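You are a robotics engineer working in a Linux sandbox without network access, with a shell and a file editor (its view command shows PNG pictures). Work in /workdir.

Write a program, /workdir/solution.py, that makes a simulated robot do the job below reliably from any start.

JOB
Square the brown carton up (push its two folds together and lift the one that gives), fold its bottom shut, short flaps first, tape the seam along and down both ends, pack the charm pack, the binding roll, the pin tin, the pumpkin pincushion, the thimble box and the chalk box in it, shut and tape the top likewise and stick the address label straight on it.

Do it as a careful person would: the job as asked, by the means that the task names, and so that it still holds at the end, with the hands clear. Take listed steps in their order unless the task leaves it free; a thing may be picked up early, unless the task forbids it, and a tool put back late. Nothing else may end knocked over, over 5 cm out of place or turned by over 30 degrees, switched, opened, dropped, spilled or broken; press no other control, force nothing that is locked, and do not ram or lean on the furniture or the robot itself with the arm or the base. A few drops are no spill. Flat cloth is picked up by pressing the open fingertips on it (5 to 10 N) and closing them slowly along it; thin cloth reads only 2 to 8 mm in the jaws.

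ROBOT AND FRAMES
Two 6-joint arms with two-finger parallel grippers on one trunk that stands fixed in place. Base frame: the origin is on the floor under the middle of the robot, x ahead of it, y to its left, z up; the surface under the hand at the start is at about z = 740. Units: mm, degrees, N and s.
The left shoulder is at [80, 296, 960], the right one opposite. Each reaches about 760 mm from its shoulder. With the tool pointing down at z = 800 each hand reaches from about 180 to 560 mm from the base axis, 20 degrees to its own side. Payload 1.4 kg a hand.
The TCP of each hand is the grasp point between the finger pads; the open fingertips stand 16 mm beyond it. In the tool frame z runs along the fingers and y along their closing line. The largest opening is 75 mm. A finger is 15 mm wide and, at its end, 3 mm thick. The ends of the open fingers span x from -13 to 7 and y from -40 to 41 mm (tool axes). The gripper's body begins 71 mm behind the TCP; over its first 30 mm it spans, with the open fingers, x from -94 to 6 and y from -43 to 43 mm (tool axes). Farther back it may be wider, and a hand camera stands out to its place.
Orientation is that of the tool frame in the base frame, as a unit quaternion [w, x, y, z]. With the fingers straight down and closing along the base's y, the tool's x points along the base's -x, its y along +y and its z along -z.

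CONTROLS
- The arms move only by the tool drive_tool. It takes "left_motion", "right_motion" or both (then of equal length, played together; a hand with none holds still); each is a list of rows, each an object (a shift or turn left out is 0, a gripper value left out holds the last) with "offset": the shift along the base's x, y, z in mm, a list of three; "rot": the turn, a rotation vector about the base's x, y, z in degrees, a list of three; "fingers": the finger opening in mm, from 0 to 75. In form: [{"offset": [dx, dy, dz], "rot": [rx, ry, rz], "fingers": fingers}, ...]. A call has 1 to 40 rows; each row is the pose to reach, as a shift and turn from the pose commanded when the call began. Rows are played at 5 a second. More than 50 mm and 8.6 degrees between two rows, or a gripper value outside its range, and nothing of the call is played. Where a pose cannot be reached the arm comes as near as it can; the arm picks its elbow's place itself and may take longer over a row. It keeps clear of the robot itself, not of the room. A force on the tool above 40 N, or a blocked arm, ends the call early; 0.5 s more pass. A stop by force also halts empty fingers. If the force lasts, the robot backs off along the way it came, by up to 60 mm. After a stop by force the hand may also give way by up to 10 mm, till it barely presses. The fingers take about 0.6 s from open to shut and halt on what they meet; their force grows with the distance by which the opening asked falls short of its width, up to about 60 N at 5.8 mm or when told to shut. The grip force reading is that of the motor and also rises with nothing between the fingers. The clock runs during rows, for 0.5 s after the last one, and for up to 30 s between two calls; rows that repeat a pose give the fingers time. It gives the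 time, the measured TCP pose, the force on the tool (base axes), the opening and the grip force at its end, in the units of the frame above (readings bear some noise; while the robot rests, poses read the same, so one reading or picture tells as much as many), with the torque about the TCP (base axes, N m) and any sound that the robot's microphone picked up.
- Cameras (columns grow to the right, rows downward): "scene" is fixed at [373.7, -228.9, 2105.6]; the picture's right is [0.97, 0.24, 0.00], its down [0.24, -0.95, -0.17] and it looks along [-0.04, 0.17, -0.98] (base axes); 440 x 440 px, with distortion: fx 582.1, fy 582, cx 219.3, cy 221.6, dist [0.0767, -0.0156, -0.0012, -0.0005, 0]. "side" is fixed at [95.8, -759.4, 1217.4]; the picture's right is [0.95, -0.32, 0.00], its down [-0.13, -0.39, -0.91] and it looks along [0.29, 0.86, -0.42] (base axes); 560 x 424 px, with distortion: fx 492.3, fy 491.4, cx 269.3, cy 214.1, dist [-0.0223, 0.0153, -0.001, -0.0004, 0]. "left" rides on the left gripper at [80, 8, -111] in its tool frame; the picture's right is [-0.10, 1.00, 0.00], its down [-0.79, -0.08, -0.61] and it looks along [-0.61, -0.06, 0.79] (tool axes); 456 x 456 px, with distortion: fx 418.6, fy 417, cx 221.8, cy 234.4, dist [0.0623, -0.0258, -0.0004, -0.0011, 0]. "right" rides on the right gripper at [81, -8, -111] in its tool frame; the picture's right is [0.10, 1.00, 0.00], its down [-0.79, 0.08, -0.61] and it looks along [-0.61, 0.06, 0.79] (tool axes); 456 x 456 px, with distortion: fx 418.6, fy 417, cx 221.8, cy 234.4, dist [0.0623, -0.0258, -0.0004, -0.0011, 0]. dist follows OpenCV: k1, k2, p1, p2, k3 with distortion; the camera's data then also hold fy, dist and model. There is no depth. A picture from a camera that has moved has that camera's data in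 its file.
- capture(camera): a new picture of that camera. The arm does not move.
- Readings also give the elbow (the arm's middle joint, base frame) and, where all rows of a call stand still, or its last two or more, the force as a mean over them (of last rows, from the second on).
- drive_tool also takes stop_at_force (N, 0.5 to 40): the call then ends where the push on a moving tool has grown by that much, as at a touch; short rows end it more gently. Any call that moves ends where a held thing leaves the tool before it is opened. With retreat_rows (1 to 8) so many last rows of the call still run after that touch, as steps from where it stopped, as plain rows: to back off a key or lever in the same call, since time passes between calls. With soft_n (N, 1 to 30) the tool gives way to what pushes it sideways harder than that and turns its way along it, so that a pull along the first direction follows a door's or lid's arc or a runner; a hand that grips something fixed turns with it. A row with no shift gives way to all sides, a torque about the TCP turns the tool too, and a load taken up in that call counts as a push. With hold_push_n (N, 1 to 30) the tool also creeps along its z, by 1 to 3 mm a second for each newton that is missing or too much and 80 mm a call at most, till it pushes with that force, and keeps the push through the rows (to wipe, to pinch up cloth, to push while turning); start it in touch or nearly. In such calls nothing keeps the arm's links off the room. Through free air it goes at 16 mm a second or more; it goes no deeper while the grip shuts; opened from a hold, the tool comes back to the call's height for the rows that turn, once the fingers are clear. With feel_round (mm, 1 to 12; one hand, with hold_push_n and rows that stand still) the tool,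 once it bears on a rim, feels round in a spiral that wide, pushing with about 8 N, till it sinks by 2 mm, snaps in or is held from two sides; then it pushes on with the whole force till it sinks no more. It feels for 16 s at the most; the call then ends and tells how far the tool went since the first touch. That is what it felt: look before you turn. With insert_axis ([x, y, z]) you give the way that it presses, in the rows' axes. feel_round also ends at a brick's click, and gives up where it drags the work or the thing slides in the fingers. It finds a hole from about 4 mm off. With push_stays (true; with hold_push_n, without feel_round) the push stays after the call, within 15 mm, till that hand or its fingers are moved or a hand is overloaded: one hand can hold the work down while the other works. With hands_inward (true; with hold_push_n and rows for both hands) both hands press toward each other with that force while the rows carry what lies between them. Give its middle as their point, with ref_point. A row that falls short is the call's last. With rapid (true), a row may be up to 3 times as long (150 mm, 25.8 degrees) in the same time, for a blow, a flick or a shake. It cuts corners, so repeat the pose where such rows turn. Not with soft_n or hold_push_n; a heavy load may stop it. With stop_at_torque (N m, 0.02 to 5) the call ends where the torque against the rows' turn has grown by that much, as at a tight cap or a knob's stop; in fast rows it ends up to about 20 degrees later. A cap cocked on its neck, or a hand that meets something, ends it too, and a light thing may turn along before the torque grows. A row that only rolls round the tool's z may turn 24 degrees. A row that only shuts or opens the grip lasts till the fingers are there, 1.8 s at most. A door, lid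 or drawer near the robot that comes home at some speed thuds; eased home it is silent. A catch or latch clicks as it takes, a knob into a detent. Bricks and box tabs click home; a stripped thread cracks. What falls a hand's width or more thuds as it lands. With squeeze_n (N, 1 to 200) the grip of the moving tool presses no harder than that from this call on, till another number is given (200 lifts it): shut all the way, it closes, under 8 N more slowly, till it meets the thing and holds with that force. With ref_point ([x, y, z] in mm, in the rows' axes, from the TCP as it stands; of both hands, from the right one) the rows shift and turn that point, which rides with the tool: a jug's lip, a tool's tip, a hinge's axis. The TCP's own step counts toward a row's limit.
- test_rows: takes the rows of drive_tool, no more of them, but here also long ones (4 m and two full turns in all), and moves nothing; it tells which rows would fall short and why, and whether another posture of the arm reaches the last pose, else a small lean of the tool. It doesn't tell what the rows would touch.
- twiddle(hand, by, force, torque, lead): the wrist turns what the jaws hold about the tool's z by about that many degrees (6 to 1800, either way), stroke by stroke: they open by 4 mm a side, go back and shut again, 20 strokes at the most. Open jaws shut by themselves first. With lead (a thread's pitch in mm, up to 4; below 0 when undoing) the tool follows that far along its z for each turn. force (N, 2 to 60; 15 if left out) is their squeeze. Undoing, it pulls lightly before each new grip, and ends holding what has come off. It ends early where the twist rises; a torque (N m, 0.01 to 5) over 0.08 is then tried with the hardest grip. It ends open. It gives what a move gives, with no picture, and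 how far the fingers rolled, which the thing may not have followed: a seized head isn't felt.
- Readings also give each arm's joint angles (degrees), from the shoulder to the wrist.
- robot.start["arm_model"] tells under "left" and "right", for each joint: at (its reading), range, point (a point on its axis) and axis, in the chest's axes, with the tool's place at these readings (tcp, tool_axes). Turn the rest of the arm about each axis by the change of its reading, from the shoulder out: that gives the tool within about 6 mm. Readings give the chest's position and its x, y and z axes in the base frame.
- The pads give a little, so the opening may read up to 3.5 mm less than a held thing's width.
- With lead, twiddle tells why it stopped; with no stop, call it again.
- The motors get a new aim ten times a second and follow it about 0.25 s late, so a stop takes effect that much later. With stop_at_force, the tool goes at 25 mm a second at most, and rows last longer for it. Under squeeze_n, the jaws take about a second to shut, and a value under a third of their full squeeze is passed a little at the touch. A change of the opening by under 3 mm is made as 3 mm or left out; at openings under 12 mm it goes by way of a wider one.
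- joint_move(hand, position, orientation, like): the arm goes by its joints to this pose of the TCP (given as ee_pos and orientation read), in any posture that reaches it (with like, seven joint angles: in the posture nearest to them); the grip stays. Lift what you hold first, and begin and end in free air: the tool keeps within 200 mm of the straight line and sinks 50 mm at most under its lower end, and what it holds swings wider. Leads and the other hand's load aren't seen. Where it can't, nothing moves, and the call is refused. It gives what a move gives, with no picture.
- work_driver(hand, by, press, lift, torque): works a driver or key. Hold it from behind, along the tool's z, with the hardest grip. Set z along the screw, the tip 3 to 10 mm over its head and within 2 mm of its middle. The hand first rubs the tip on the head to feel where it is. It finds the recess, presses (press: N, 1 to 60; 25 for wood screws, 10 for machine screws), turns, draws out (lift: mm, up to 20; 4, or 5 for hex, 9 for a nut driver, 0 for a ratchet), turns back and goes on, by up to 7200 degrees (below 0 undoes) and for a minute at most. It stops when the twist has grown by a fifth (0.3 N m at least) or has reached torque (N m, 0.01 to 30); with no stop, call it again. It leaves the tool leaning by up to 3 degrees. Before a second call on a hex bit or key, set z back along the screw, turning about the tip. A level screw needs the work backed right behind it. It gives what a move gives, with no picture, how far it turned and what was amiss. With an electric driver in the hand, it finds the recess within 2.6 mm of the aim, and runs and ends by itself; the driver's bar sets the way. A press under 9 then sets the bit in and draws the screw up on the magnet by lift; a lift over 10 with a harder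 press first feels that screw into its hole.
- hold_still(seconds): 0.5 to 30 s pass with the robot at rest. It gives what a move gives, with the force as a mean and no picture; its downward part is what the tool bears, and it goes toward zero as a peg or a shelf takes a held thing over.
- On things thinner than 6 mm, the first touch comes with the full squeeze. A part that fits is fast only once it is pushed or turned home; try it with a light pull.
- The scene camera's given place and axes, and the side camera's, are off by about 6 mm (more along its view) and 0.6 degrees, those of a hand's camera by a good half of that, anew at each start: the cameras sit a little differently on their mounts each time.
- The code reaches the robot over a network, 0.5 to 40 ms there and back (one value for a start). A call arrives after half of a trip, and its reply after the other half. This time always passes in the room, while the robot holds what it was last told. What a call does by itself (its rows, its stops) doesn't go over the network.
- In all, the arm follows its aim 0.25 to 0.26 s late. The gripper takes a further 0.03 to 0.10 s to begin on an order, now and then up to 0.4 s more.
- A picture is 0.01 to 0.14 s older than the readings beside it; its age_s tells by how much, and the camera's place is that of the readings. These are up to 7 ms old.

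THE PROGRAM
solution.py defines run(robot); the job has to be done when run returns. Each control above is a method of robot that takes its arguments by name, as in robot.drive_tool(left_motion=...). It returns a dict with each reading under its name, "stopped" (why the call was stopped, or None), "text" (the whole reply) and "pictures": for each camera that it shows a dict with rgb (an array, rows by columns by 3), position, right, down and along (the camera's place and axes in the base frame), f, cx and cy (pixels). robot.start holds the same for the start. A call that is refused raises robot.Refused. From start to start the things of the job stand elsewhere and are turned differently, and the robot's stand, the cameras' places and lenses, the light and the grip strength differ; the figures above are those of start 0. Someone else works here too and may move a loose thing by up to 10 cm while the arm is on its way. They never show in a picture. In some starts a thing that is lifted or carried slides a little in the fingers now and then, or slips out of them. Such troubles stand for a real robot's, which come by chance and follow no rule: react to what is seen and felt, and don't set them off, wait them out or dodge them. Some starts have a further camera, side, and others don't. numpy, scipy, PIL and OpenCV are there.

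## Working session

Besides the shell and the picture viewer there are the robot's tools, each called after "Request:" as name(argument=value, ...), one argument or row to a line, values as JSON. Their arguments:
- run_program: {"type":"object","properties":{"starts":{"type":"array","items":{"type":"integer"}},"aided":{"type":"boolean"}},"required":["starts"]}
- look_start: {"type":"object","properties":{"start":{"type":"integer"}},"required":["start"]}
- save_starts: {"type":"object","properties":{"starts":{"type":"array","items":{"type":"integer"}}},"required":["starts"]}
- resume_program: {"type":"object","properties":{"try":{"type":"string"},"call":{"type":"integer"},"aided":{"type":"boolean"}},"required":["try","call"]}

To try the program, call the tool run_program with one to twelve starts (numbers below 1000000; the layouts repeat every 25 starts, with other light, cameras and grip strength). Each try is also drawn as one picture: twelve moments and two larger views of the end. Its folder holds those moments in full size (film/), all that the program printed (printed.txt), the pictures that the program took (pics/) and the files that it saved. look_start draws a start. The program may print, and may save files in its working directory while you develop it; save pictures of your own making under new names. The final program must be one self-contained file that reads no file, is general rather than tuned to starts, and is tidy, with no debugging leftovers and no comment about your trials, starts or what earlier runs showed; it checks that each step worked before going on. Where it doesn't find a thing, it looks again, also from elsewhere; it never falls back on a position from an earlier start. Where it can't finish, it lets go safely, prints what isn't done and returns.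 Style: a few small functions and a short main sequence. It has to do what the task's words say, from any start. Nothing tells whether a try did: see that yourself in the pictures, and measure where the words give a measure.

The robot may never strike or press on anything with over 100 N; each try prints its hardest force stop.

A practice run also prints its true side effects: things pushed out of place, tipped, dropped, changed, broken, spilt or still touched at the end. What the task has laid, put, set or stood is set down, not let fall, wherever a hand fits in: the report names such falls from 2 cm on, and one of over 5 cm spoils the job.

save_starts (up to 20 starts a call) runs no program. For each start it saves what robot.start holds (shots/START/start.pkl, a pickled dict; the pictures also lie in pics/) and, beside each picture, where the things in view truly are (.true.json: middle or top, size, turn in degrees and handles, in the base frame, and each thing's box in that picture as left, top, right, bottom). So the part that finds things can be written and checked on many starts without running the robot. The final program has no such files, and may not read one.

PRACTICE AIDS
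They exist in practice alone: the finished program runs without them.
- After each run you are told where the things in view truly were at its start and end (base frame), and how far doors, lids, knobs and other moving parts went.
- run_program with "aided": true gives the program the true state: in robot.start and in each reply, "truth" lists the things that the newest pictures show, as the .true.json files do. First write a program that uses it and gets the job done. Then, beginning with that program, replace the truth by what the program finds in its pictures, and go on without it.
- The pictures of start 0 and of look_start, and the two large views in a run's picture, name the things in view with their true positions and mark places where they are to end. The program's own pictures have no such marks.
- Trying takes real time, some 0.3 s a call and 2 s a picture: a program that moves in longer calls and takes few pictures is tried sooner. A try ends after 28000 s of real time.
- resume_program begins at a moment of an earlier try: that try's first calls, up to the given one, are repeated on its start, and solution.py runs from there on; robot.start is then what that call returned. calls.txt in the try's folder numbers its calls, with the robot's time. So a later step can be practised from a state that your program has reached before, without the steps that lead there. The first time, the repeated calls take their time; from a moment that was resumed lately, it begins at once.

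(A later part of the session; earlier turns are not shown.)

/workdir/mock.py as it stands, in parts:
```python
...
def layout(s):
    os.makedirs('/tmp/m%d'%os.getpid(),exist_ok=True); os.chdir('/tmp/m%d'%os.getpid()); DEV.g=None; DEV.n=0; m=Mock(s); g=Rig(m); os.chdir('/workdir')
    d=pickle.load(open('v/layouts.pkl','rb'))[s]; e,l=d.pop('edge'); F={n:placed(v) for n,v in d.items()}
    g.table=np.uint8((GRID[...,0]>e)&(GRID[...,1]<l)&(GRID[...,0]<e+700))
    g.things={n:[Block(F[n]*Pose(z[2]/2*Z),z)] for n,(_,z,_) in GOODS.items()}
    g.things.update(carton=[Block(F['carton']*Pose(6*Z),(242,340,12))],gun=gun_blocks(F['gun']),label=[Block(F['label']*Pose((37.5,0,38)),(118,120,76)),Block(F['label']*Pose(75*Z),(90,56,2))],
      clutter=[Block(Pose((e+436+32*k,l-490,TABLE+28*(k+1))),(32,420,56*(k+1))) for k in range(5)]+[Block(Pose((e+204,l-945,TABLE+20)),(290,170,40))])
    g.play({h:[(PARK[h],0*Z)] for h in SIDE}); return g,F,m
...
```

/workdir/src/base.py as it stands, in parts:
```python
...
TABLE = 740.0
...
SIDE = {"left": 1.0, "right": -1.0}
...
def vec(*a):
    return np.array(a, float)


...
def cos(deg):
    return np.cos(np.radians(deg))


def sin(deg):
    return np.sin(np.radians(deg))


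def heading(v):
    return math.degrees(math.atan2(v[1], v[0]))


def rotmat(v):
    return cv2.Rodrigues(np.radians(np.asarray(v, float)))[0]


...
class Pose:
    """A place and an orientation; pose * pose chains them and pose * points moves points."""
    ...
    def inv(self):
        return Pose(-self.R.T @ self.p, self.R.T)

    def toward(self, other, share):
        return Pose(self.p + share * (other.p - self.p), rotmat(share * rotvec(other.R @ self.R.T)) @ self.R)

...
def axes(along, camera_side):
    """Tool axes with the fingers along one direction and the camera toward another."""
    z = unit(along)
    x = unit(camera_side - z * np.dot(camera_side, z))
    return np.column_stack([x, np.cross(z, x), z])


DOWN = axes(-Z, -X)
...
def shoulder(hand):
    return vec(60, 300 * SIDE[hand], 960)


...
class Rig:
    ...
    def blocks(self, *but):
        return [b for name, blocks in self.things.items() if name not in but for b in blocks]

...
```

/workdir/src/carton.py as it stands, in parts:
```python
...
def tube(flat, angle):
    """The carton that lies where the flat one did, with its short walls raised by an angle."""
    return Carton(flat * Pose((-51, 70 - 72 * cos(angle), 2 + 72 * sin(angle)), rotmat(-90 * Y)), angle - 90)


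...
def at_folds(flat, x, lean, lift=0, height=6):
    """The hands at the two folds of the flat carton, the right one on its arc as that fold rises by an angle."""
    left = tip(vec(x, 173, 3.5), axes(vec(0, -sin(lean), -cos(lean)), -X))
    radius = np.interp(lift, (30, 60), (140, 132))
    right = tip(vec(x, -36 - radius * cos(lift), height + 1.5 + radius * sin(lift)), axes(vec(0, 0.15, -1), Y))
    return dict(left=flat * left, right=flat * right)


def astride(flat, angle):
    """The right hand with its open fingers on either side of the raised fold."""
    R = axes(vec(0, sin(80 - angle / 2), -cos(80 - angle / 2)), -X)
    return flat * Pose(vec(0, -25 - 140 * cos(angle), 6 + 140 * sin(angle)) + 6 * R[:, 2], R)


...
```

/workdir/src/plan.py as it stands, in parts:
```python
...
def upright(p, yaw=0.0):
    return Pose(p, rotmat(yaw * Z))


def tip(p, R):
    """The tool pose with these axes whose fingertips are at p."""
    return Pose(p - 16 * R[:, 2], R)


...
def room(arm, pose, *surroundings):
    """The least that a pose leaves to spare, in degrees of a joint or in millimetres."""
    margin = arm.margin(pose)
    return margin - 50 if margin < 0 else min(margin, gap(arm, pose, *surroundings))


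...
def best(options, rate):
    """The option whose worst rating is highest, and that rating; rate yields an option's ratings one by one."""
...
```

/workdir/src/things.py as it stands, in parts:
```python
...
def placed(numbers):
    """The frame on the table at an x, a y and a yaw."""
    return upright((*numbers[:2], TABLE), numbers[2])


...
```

View /workdir/v/a.png

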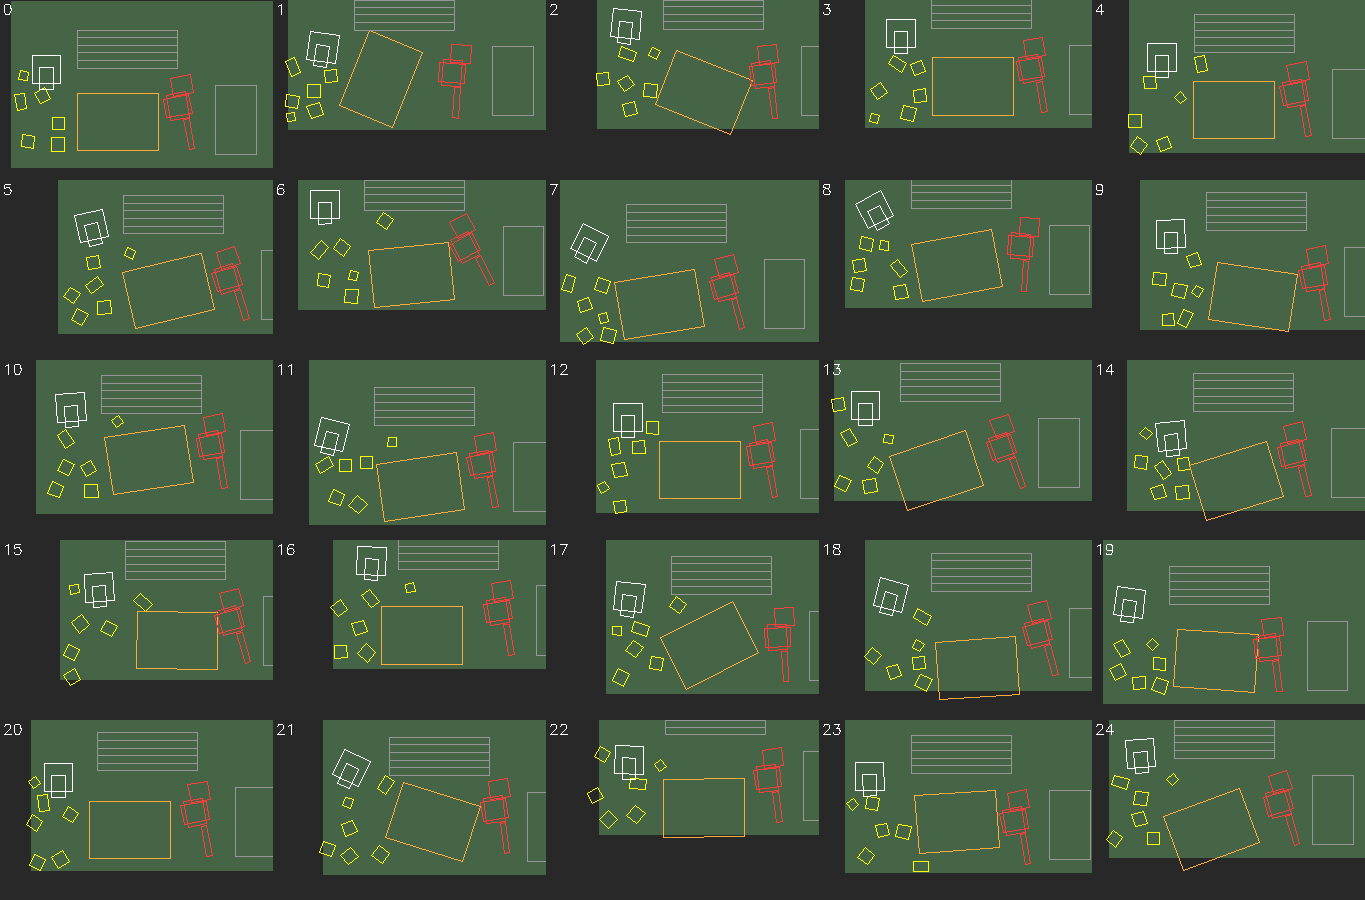

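```bash
cd /workdir && cat > /tmp/d.py <<'E'
exec(open('/workdir/mock.py').read())
g,F,m=layout(0); g.things={}
def st(flat,spot):
    carton=tube(flat,90); body = Pose((74, 0, carton.height))
    start, end = carton.rim * (Pose(R=rotmat(-90 * Y)) * body).inv(), spot * Pose(-74 * X)
    def way(slant, camera):
        R = axes(vec(0, sin(slant), -cos(slant)), camera * vec(0, cos(slant), sin(slant)))
        def hold(ground, tilt, deep=28, ahead=0, up=0):
            return ground * Pose(R=rotmat((tilt - 90) * Y)) * body * Pose((72, 0, 70), rotmat(ahead * Y)) * tip(vec(up, 0, -deep), R)
        return [hold(start, 0, -25, 30, 8), hold(start, 0, 25, 30, 10), hold(start, 15, 27, 15, 23), hold(start, 30),
                *(hold(start.toward(end, s) + 12 * Z, 30 + 42 * s) for s in (0, 0.33, 0.67, 1)), hold(end + Z, 72),
                hold(end, 90, 22, -18, -5), hold(end, 90, 22, -18, -5) + 45 * Z]
    def rate(o):
        yield 30 - abs(o[1]) / 4
        yield from (room(g.arms[o[0]], p, 50, [], carton.blocks()[3:] if k < 2 else ()) for k, p in enumerate(o[3]))
    o,r=best(((hand, slant, camera,way(slant, camera)) for slant in range(-60, 61, 10) for camera in (1, -1) for hand in SIDE), rate)
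    return '%s%+d%s%d'%(o[0][0],o[1]//10,'_ab'[o[2]],r)
for yaw in (-12,0,15):
  print('yaw',yaw)
  for x in (350,400,450,500,540):
    o=[]
    for y in (-60,-130,-200,-270,-330):
        f=placed((x,y,yaw))
        a=min(room(g.arms[h],p+8*SIDE[h]*f.R[:,1]+dz*Z,20*(h=='right'),[]) for l in (0,45,90) for dz in (2,70) for h,p in at_folds(f,0,39,l).items())
        b=max((min(room(g.right,astride(f,an)*Pose(R=rotmat(s*Y))*Pose(-d*Z),60,[]) for an,d in ((40,55),(40,0),(100,0),(145,0))),s) for s in (0,15,30,45))
        p=vec(max(410,x-30),-170,TABLE)
        o.append('%3d %3d/%-2d %-8s'%(a,*b,st(f,upright(p,heading(shoulder('left')-p)-96))))
    print(x,'|'.join(o))
E
python3 /tmp/d.py; cat exp/sq.py exp/f2.py | head -90
```

```text
yaw -12
350 -59  20/0  r+0b5   |  3  25/0  l-6a5   | 18  11/0  l-6a5   | 17 -53/0  l-6a5   |  9 -67/0  l-6a5   
400 -56  11/0  r+0b19  |  5  20/0  r-1b20  | 14   9/0  r-1b20  |  6 -56/0  r-1b20  |-59 -76/0  l-6a15  
450 -53 -58/0  r+0b17  |  5   9/0  r-1b18  |-54   6/0  r-1b18  |-74 -63/0  r-1b18  |-102 -82/0  r-1b18  
500 -73 -97/0  l-6a15  |-80 -65/0  l-6a15  |-96   0/0  l-6a15  |-119 -75/0  r-2b13  |-145 -108/0  r-2b13  
540 -113 -131/0  l-6a10  |-120 -101/0  l-6a10  |-134 -79/0  l-6a9   |-156 -96/0  r-2b5   |-180 -136/0  r-2b5   
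yaw 0
350   4  21/0  l-5a-3  | 17  12/0  l-6a-5  | 17 -52/0  l-6a-5  | 14 -68/0  l-6a-5  | 12 -91/0  l-6a-12 
400   7  11/0  r-1b14  | 17   7/0  l-6a15  | 15 -59/0  l-6a15  | 12 -84/0  l-6a15  |  9 -90/0  l-6a15  
450   9 -58/0  r-1b18  | 12 -50/0  r-1b18  | 11 -74/0  r-1b18  |  8 -88/0  r-1b18  |  2 -127/0  l-6a15  
500   2 -92/0  l-6a15  |  4 -68/0  l-6a15  |  3 -90/0  l-6a15  |-54 -128/0  l-6a14  |-75 -165/0  r-2b13  
540 -64 -126/0  l-6a10  |-62 -95/0  l-6a10  |-63 -125/0  l-6a10  |-84 -162/0  l-6a6   |-110 -196/0  r-2b5   
yaw 15
350   5   3/0  r+3b-9  |  5 -59/0  r+2b-10 |  5 -73/0  r+0b-21 |  5 -91/0  l-6a-32 |  5 -103/0  r+0a-36 
400  12 -57/0  r+2b3   | 12 -76/0  r+1b5   | 10 -86/0  r+0b4   |  7 -108/0  l-6a3   |  0 -142/0  l-6a-5  
450   4 -74/0  r-1b18  |  5 -94/0  r-1b18  |  3 -119/0  l-6a15  |-54 -151/0  l-6a15  |-66 -183/0  l-6a15  
500 -63 -123/0  l-6a15  |-62 -141/0  l-6a15  |-64 -165/0  l-6a15  |-83 -195/0  l-6a15  |-108 -225/0  l-6a12  
540 -93 -162/0  l-6a10  |-91 -179/0  l-6a10  |-101 -202/0  l-6a10  |-118 -231/0  l-6a9   |-143 -259/0  r-5a8   

def run(robot):
    g = dev0(robot)
    RL = axes(vec(0,-.8,-1), -X); RR = axes(vec(0,.1,-1), Y)
    def atl(*p): return Pose(vec(*p) - RL @ vec(0,0,16), RL)
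    def at(*p): return Pose(vec(*p) - RR @ vec(0,0,16), RR)
    x = 325
    g.swing(left=atl(x, 90, 880), right=at(x, -280, 880), fingers=dict(left=0, right=20))
    zl, zr = 743.5, 746.5
    g.move(left=atl(x, 88, 746), right=at(x, -276, zr + 6), speed=80)
    g.move(left=atl(x, 78, zl), right=at(x, -268, zr + 6), push=dict(left=-2*Z)); state(g)
    f = 18
    g.move(left=atl(x, 80, zl), right=at(x, -266, zr + 6), push=dict(left=vec(0,-f,-2-f*.2), right=f*Y)); state(g, 'push%d' % f)
    g.move(right=at(x, -264, zr + 30), push=dict(right=f*Y), speed=30); state(g, 'lift')
    def arc(a, r=140, out=4): return at(x, -121 - r * cos(a) - out, zr + r * sin(a))
    f = 6
    g.move(left=atl(x, 80, zl), right=arc(20), push=dict(left=vec(0,-f,-4), right=f*Y), speed=40); state(g, 'a20')
    g.move(right=arc(30), push=dict(right=f*Y), speed=40); state(g, 'a30')
    g.move(left=atl(x, 80, zl), right=arc(45, 135), push=dict(left=vec(0,-2,-4), right=2*Y), speed=40); state(g, 'a45')
    for a in (60, 75, 90):
        g.move(right=arc(a, 132), speed=60)
    g.robot.hold_still(seconds=30)
    g.move(right=g.right.goal + -110 * Y, speed=40); state(g, 'release after 30s')
    g.robot.hold_still(seconds=30); g.grip(right=60); state(g, 'after 30s more')
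    # straddle the corner
    def strad(a):
        R = axes(vec(0, sin(110 - a / 2 - 30), -cos(110 - a / 2 - 30)), -X)
        return Pose(vec(345, -120 - 140 * cos(a), 746 + 140 * sin(a)) + R[:, 2] * 6, R)
    g.move(right=g.right.goal + vec(0, -30, 30)); g.swing(right=strad(45) + vec(0, -40, 20))
    g.move(right=[strad(40) + vec(0, -40, 0), strad(45)]); snap(g, 'right')
    for a in (70, 90, 105):
        g.move(right=strad(a), push=dict(right=vec(0, 3, -4 if a > 80 else 0)), speed=60); state(g, 'a%d' % a)
    snap(g, 'right', 'side')
    g.move(right=strad(105), push=dict(right=vec(0, 1, -8)))
    g.move(left=[g.left.goal + vec(0, 20, 30), g.left.goal + vec(0, 170, 150)]); state(g, 'left away')
    for a in (120, 135, 145):
        g.move(right=strad(a), push=dict(right=vec(0, 0, -4)), speed=60); state(g, 'a%d' % a)
    snap(g, 'right', 'side')
    g.move(right=[strad(120), strad(100) + 40 * Z, strad(90) + 80 * Z], speed=60)
    snap(g, 'side'); keep(g)

def way(*L): return {h:[l[h] for l in L] for h in SIDE}
def standing(K, K1, lam, sig, cam):
    def hold(deep,a=0,up=0): return Pose((-121,0,72),rotmat(a*Y)) * tip(vec(deep,0,up), axes(vec(cos(sig),sin(sig),0), cam*vec(-sin(sig),cos(sig),0)))
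    def tilted(M,r,foot): return M*Pose(foot,rotmat(r*Y))*Pose((-121,0,72))
    f0,f1=vec(121,0,-72),vec(-72,0,-121)
    return [K*hold(-20,lam,8),K*hold(25,lam,10),tilted(K,lam/2,f0)*hold(27,lam/2,23),tilted(K,lam,f0)*hold(28),tilted(K,lam,f0+15*Z)*hold(28),
      tilted(K1,70,f1+15*Z)*hold(28),tilted(K1,70,f1+Z)*hold(28),tilted(K1,90,f1)*hold(22,-20,-5),tilted(K1,90,f1)*hold(22,-20,-5)+50*Z]
def run(robot):
    g = dev0(robot)
    K=upright((386,-28,813),-3); K1=upright((400,-70,861),15)
    o,r=best(itertools.product((30,),range(-30,76,15),(1,-1)),lambda o:(room(g.right,p,30,[],[Block(K,(102,204,144))] if k<2 else ()) for k,p in enumerate(standing(K,K1,*o))))
    log(o,r)
    if r<2: return
    P=standing(K,K1,*o)
    g.swing(right=P[0]+70*Z,fingers=dict(right=50))
    g.move(right=P[:2],speed=80); snap(g,'side',tag='under')
    g.move(right=P[2:4],speed=60); state(g,'hooked')
    g.grip(rows=4,right=0,squeeze=30); state(g,'gripped')
    for p in P[4:7]: g.move(right=p,speed=80); state(g)
    snap(g,'side')
    g.grip(right=35); g.move(right=P[7:],speed=60); snap(g,'side')
    def hands(z, half, lean=.6):
        return {h:K1*tip(vec(0,s*half,z), axes(vec(0,-s*lean,-1),-X)) for h,s in SIDE.items()}
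    def flap(a,r=55): return hands(47+r*cos(a)+4*sin(a),100-r*sin(a)+4*cos(a))
    g.swing(**hands(170,140),fingers=dict(right=0))
    g.move(**flap(-25))
    for a in (0,20,-20,40,-10,65,0,90,20,115,50,135,60):
        b=getattr(g,'a',-25); g.a=a
        g.move(**way(*[flap(x) for x in np.linspace(b,a,5)[1:]]),speed=50); state(g,'f%d'%a)
        if a==135: snap(g,'side')
    snap(g,'side')
    keep(g)
```

```bash
cd /workdir && cat > /tmp/d.py <<'E'
exec(open('/workdir/mock.py').read())
g,F,m=layout(0); g.things={}
def astride(flat, angle, s):
    lean=min(30,87-angle/2)
    p=vec(-10, -30 - 144 * cos(angle), 5 + 144 * sin(angle))+50*vec(0,cos(lean)/2+sin(lean)*math.tan(math.radians(min(90-angle,lean))),-sin(lean)/2)
    return flat*tip(p,rotmat(lean*X)@rotmat(-s*Y)@DOWN)
def af(flat,x,lean,lift,sl,sr):
    left = tip(vec(x, 173, 3.5), rotmat(-lean*X)@rotmat(-sl*Y)@DOWN)
    radius = np.interp(lift, (30, 60), (140, 132))
    right = tip(vec(x, -36 - radius * cos(lift), 7.5 + radius * sin(lift)), rotmat(-sr*Y)@axes(vec(0, 0.15, -1), Y))
    return dict(left=flat * left, right=flat * right)
for yaw in (-12,0,15):
  print('yaw',yaw)
  for x in (400,450,500,540):
    o=[]
    for y in (-60,-130,-200,-270,-330):
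        f=placed((x,y,yaw))
        a=[min(room(g.arms[h],af(f,0,39,l,0,0)[h]+8*SIDE[h]*f.R[:,1]+dz*Z,20*(h=='right'),[]) for l,dz in ((0,2),(0,50),(45,2),(90,2))) for h in SIDE]
        b=[min(room(g.right,astride(f,an,s)*Pose(-d*Z),50,[]) for an,d in ((40,45),(40,0),(90,0),(110,0),(145,0),(90,50))) for s in (15,30)]
        o.append('%3d %3d :%3d %3d'%tuple(np.maximum([*a,*b],-9)))
    print(x,'|'.join(o))
E
python3 /tmp/d.py
```

```text
yaw -12
400  21  -9 : 26  20| 19   5 : 33  20| 15  18 : 38  20|  6  30 : 39  20| -9  28 : 33  24
450   8  -9 : 18  26|  6   6 : 26  33| -9  17 : 31  39| -9  27 : 34  43| -9  22 : 28  40
500  -9  -9 :  7  19| -9   7 : 17  27| -9  17 : 23  32| -9  21 : 26  36| -9  13 : 21  35
540  -9   0 : -9  12| -9   8 :  7  21| -9  14 : 14  26| -9  12 : 18  30| -9   3 : 14  30
yaw 0
400  27   7 : 27  32| 27  18 : 34  35| 27  30 : 38  38| 24  27 : 32  38| 17  21 : 23  36
450  26   9 : 20  30| 24  19 : 27  37| 21  25 : 31  41| 14  20 : 26  38|  5  11 : 19  31
500  15  11 : 10  23| 14  17 : 19  30|  9  16 : 24  35| -9   8 : 17  32| -9  -9 :  9  26
540   2   2 : -9  16| -9   7 : 10  24| -9   5 : 16  29| -9  -9 :  8  26| -9  -9 : -9  20
yaw 15
400  27  23 : 29  38| 27  26 : 32  42| 27  23 : 28  39| 27  17 : 18  33| 27   8 :  8  26
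450  27  18 : 22  33| 27  17 : 24  37| 27  13 : 20  33| 27   4 : 12  27| 23  -9 : -9  19
500  27   5 : 13  27| 27   2 : 14  30| 27  -9 :  8  26| 22  -9 : -9  19| 14  -9 : -9  10
540  26  -9 :  2  21| 25  -9 :  0  22| 21  -9 : -9  18| 14  -9 : -9  11|  4  -9 : -9  -9
```

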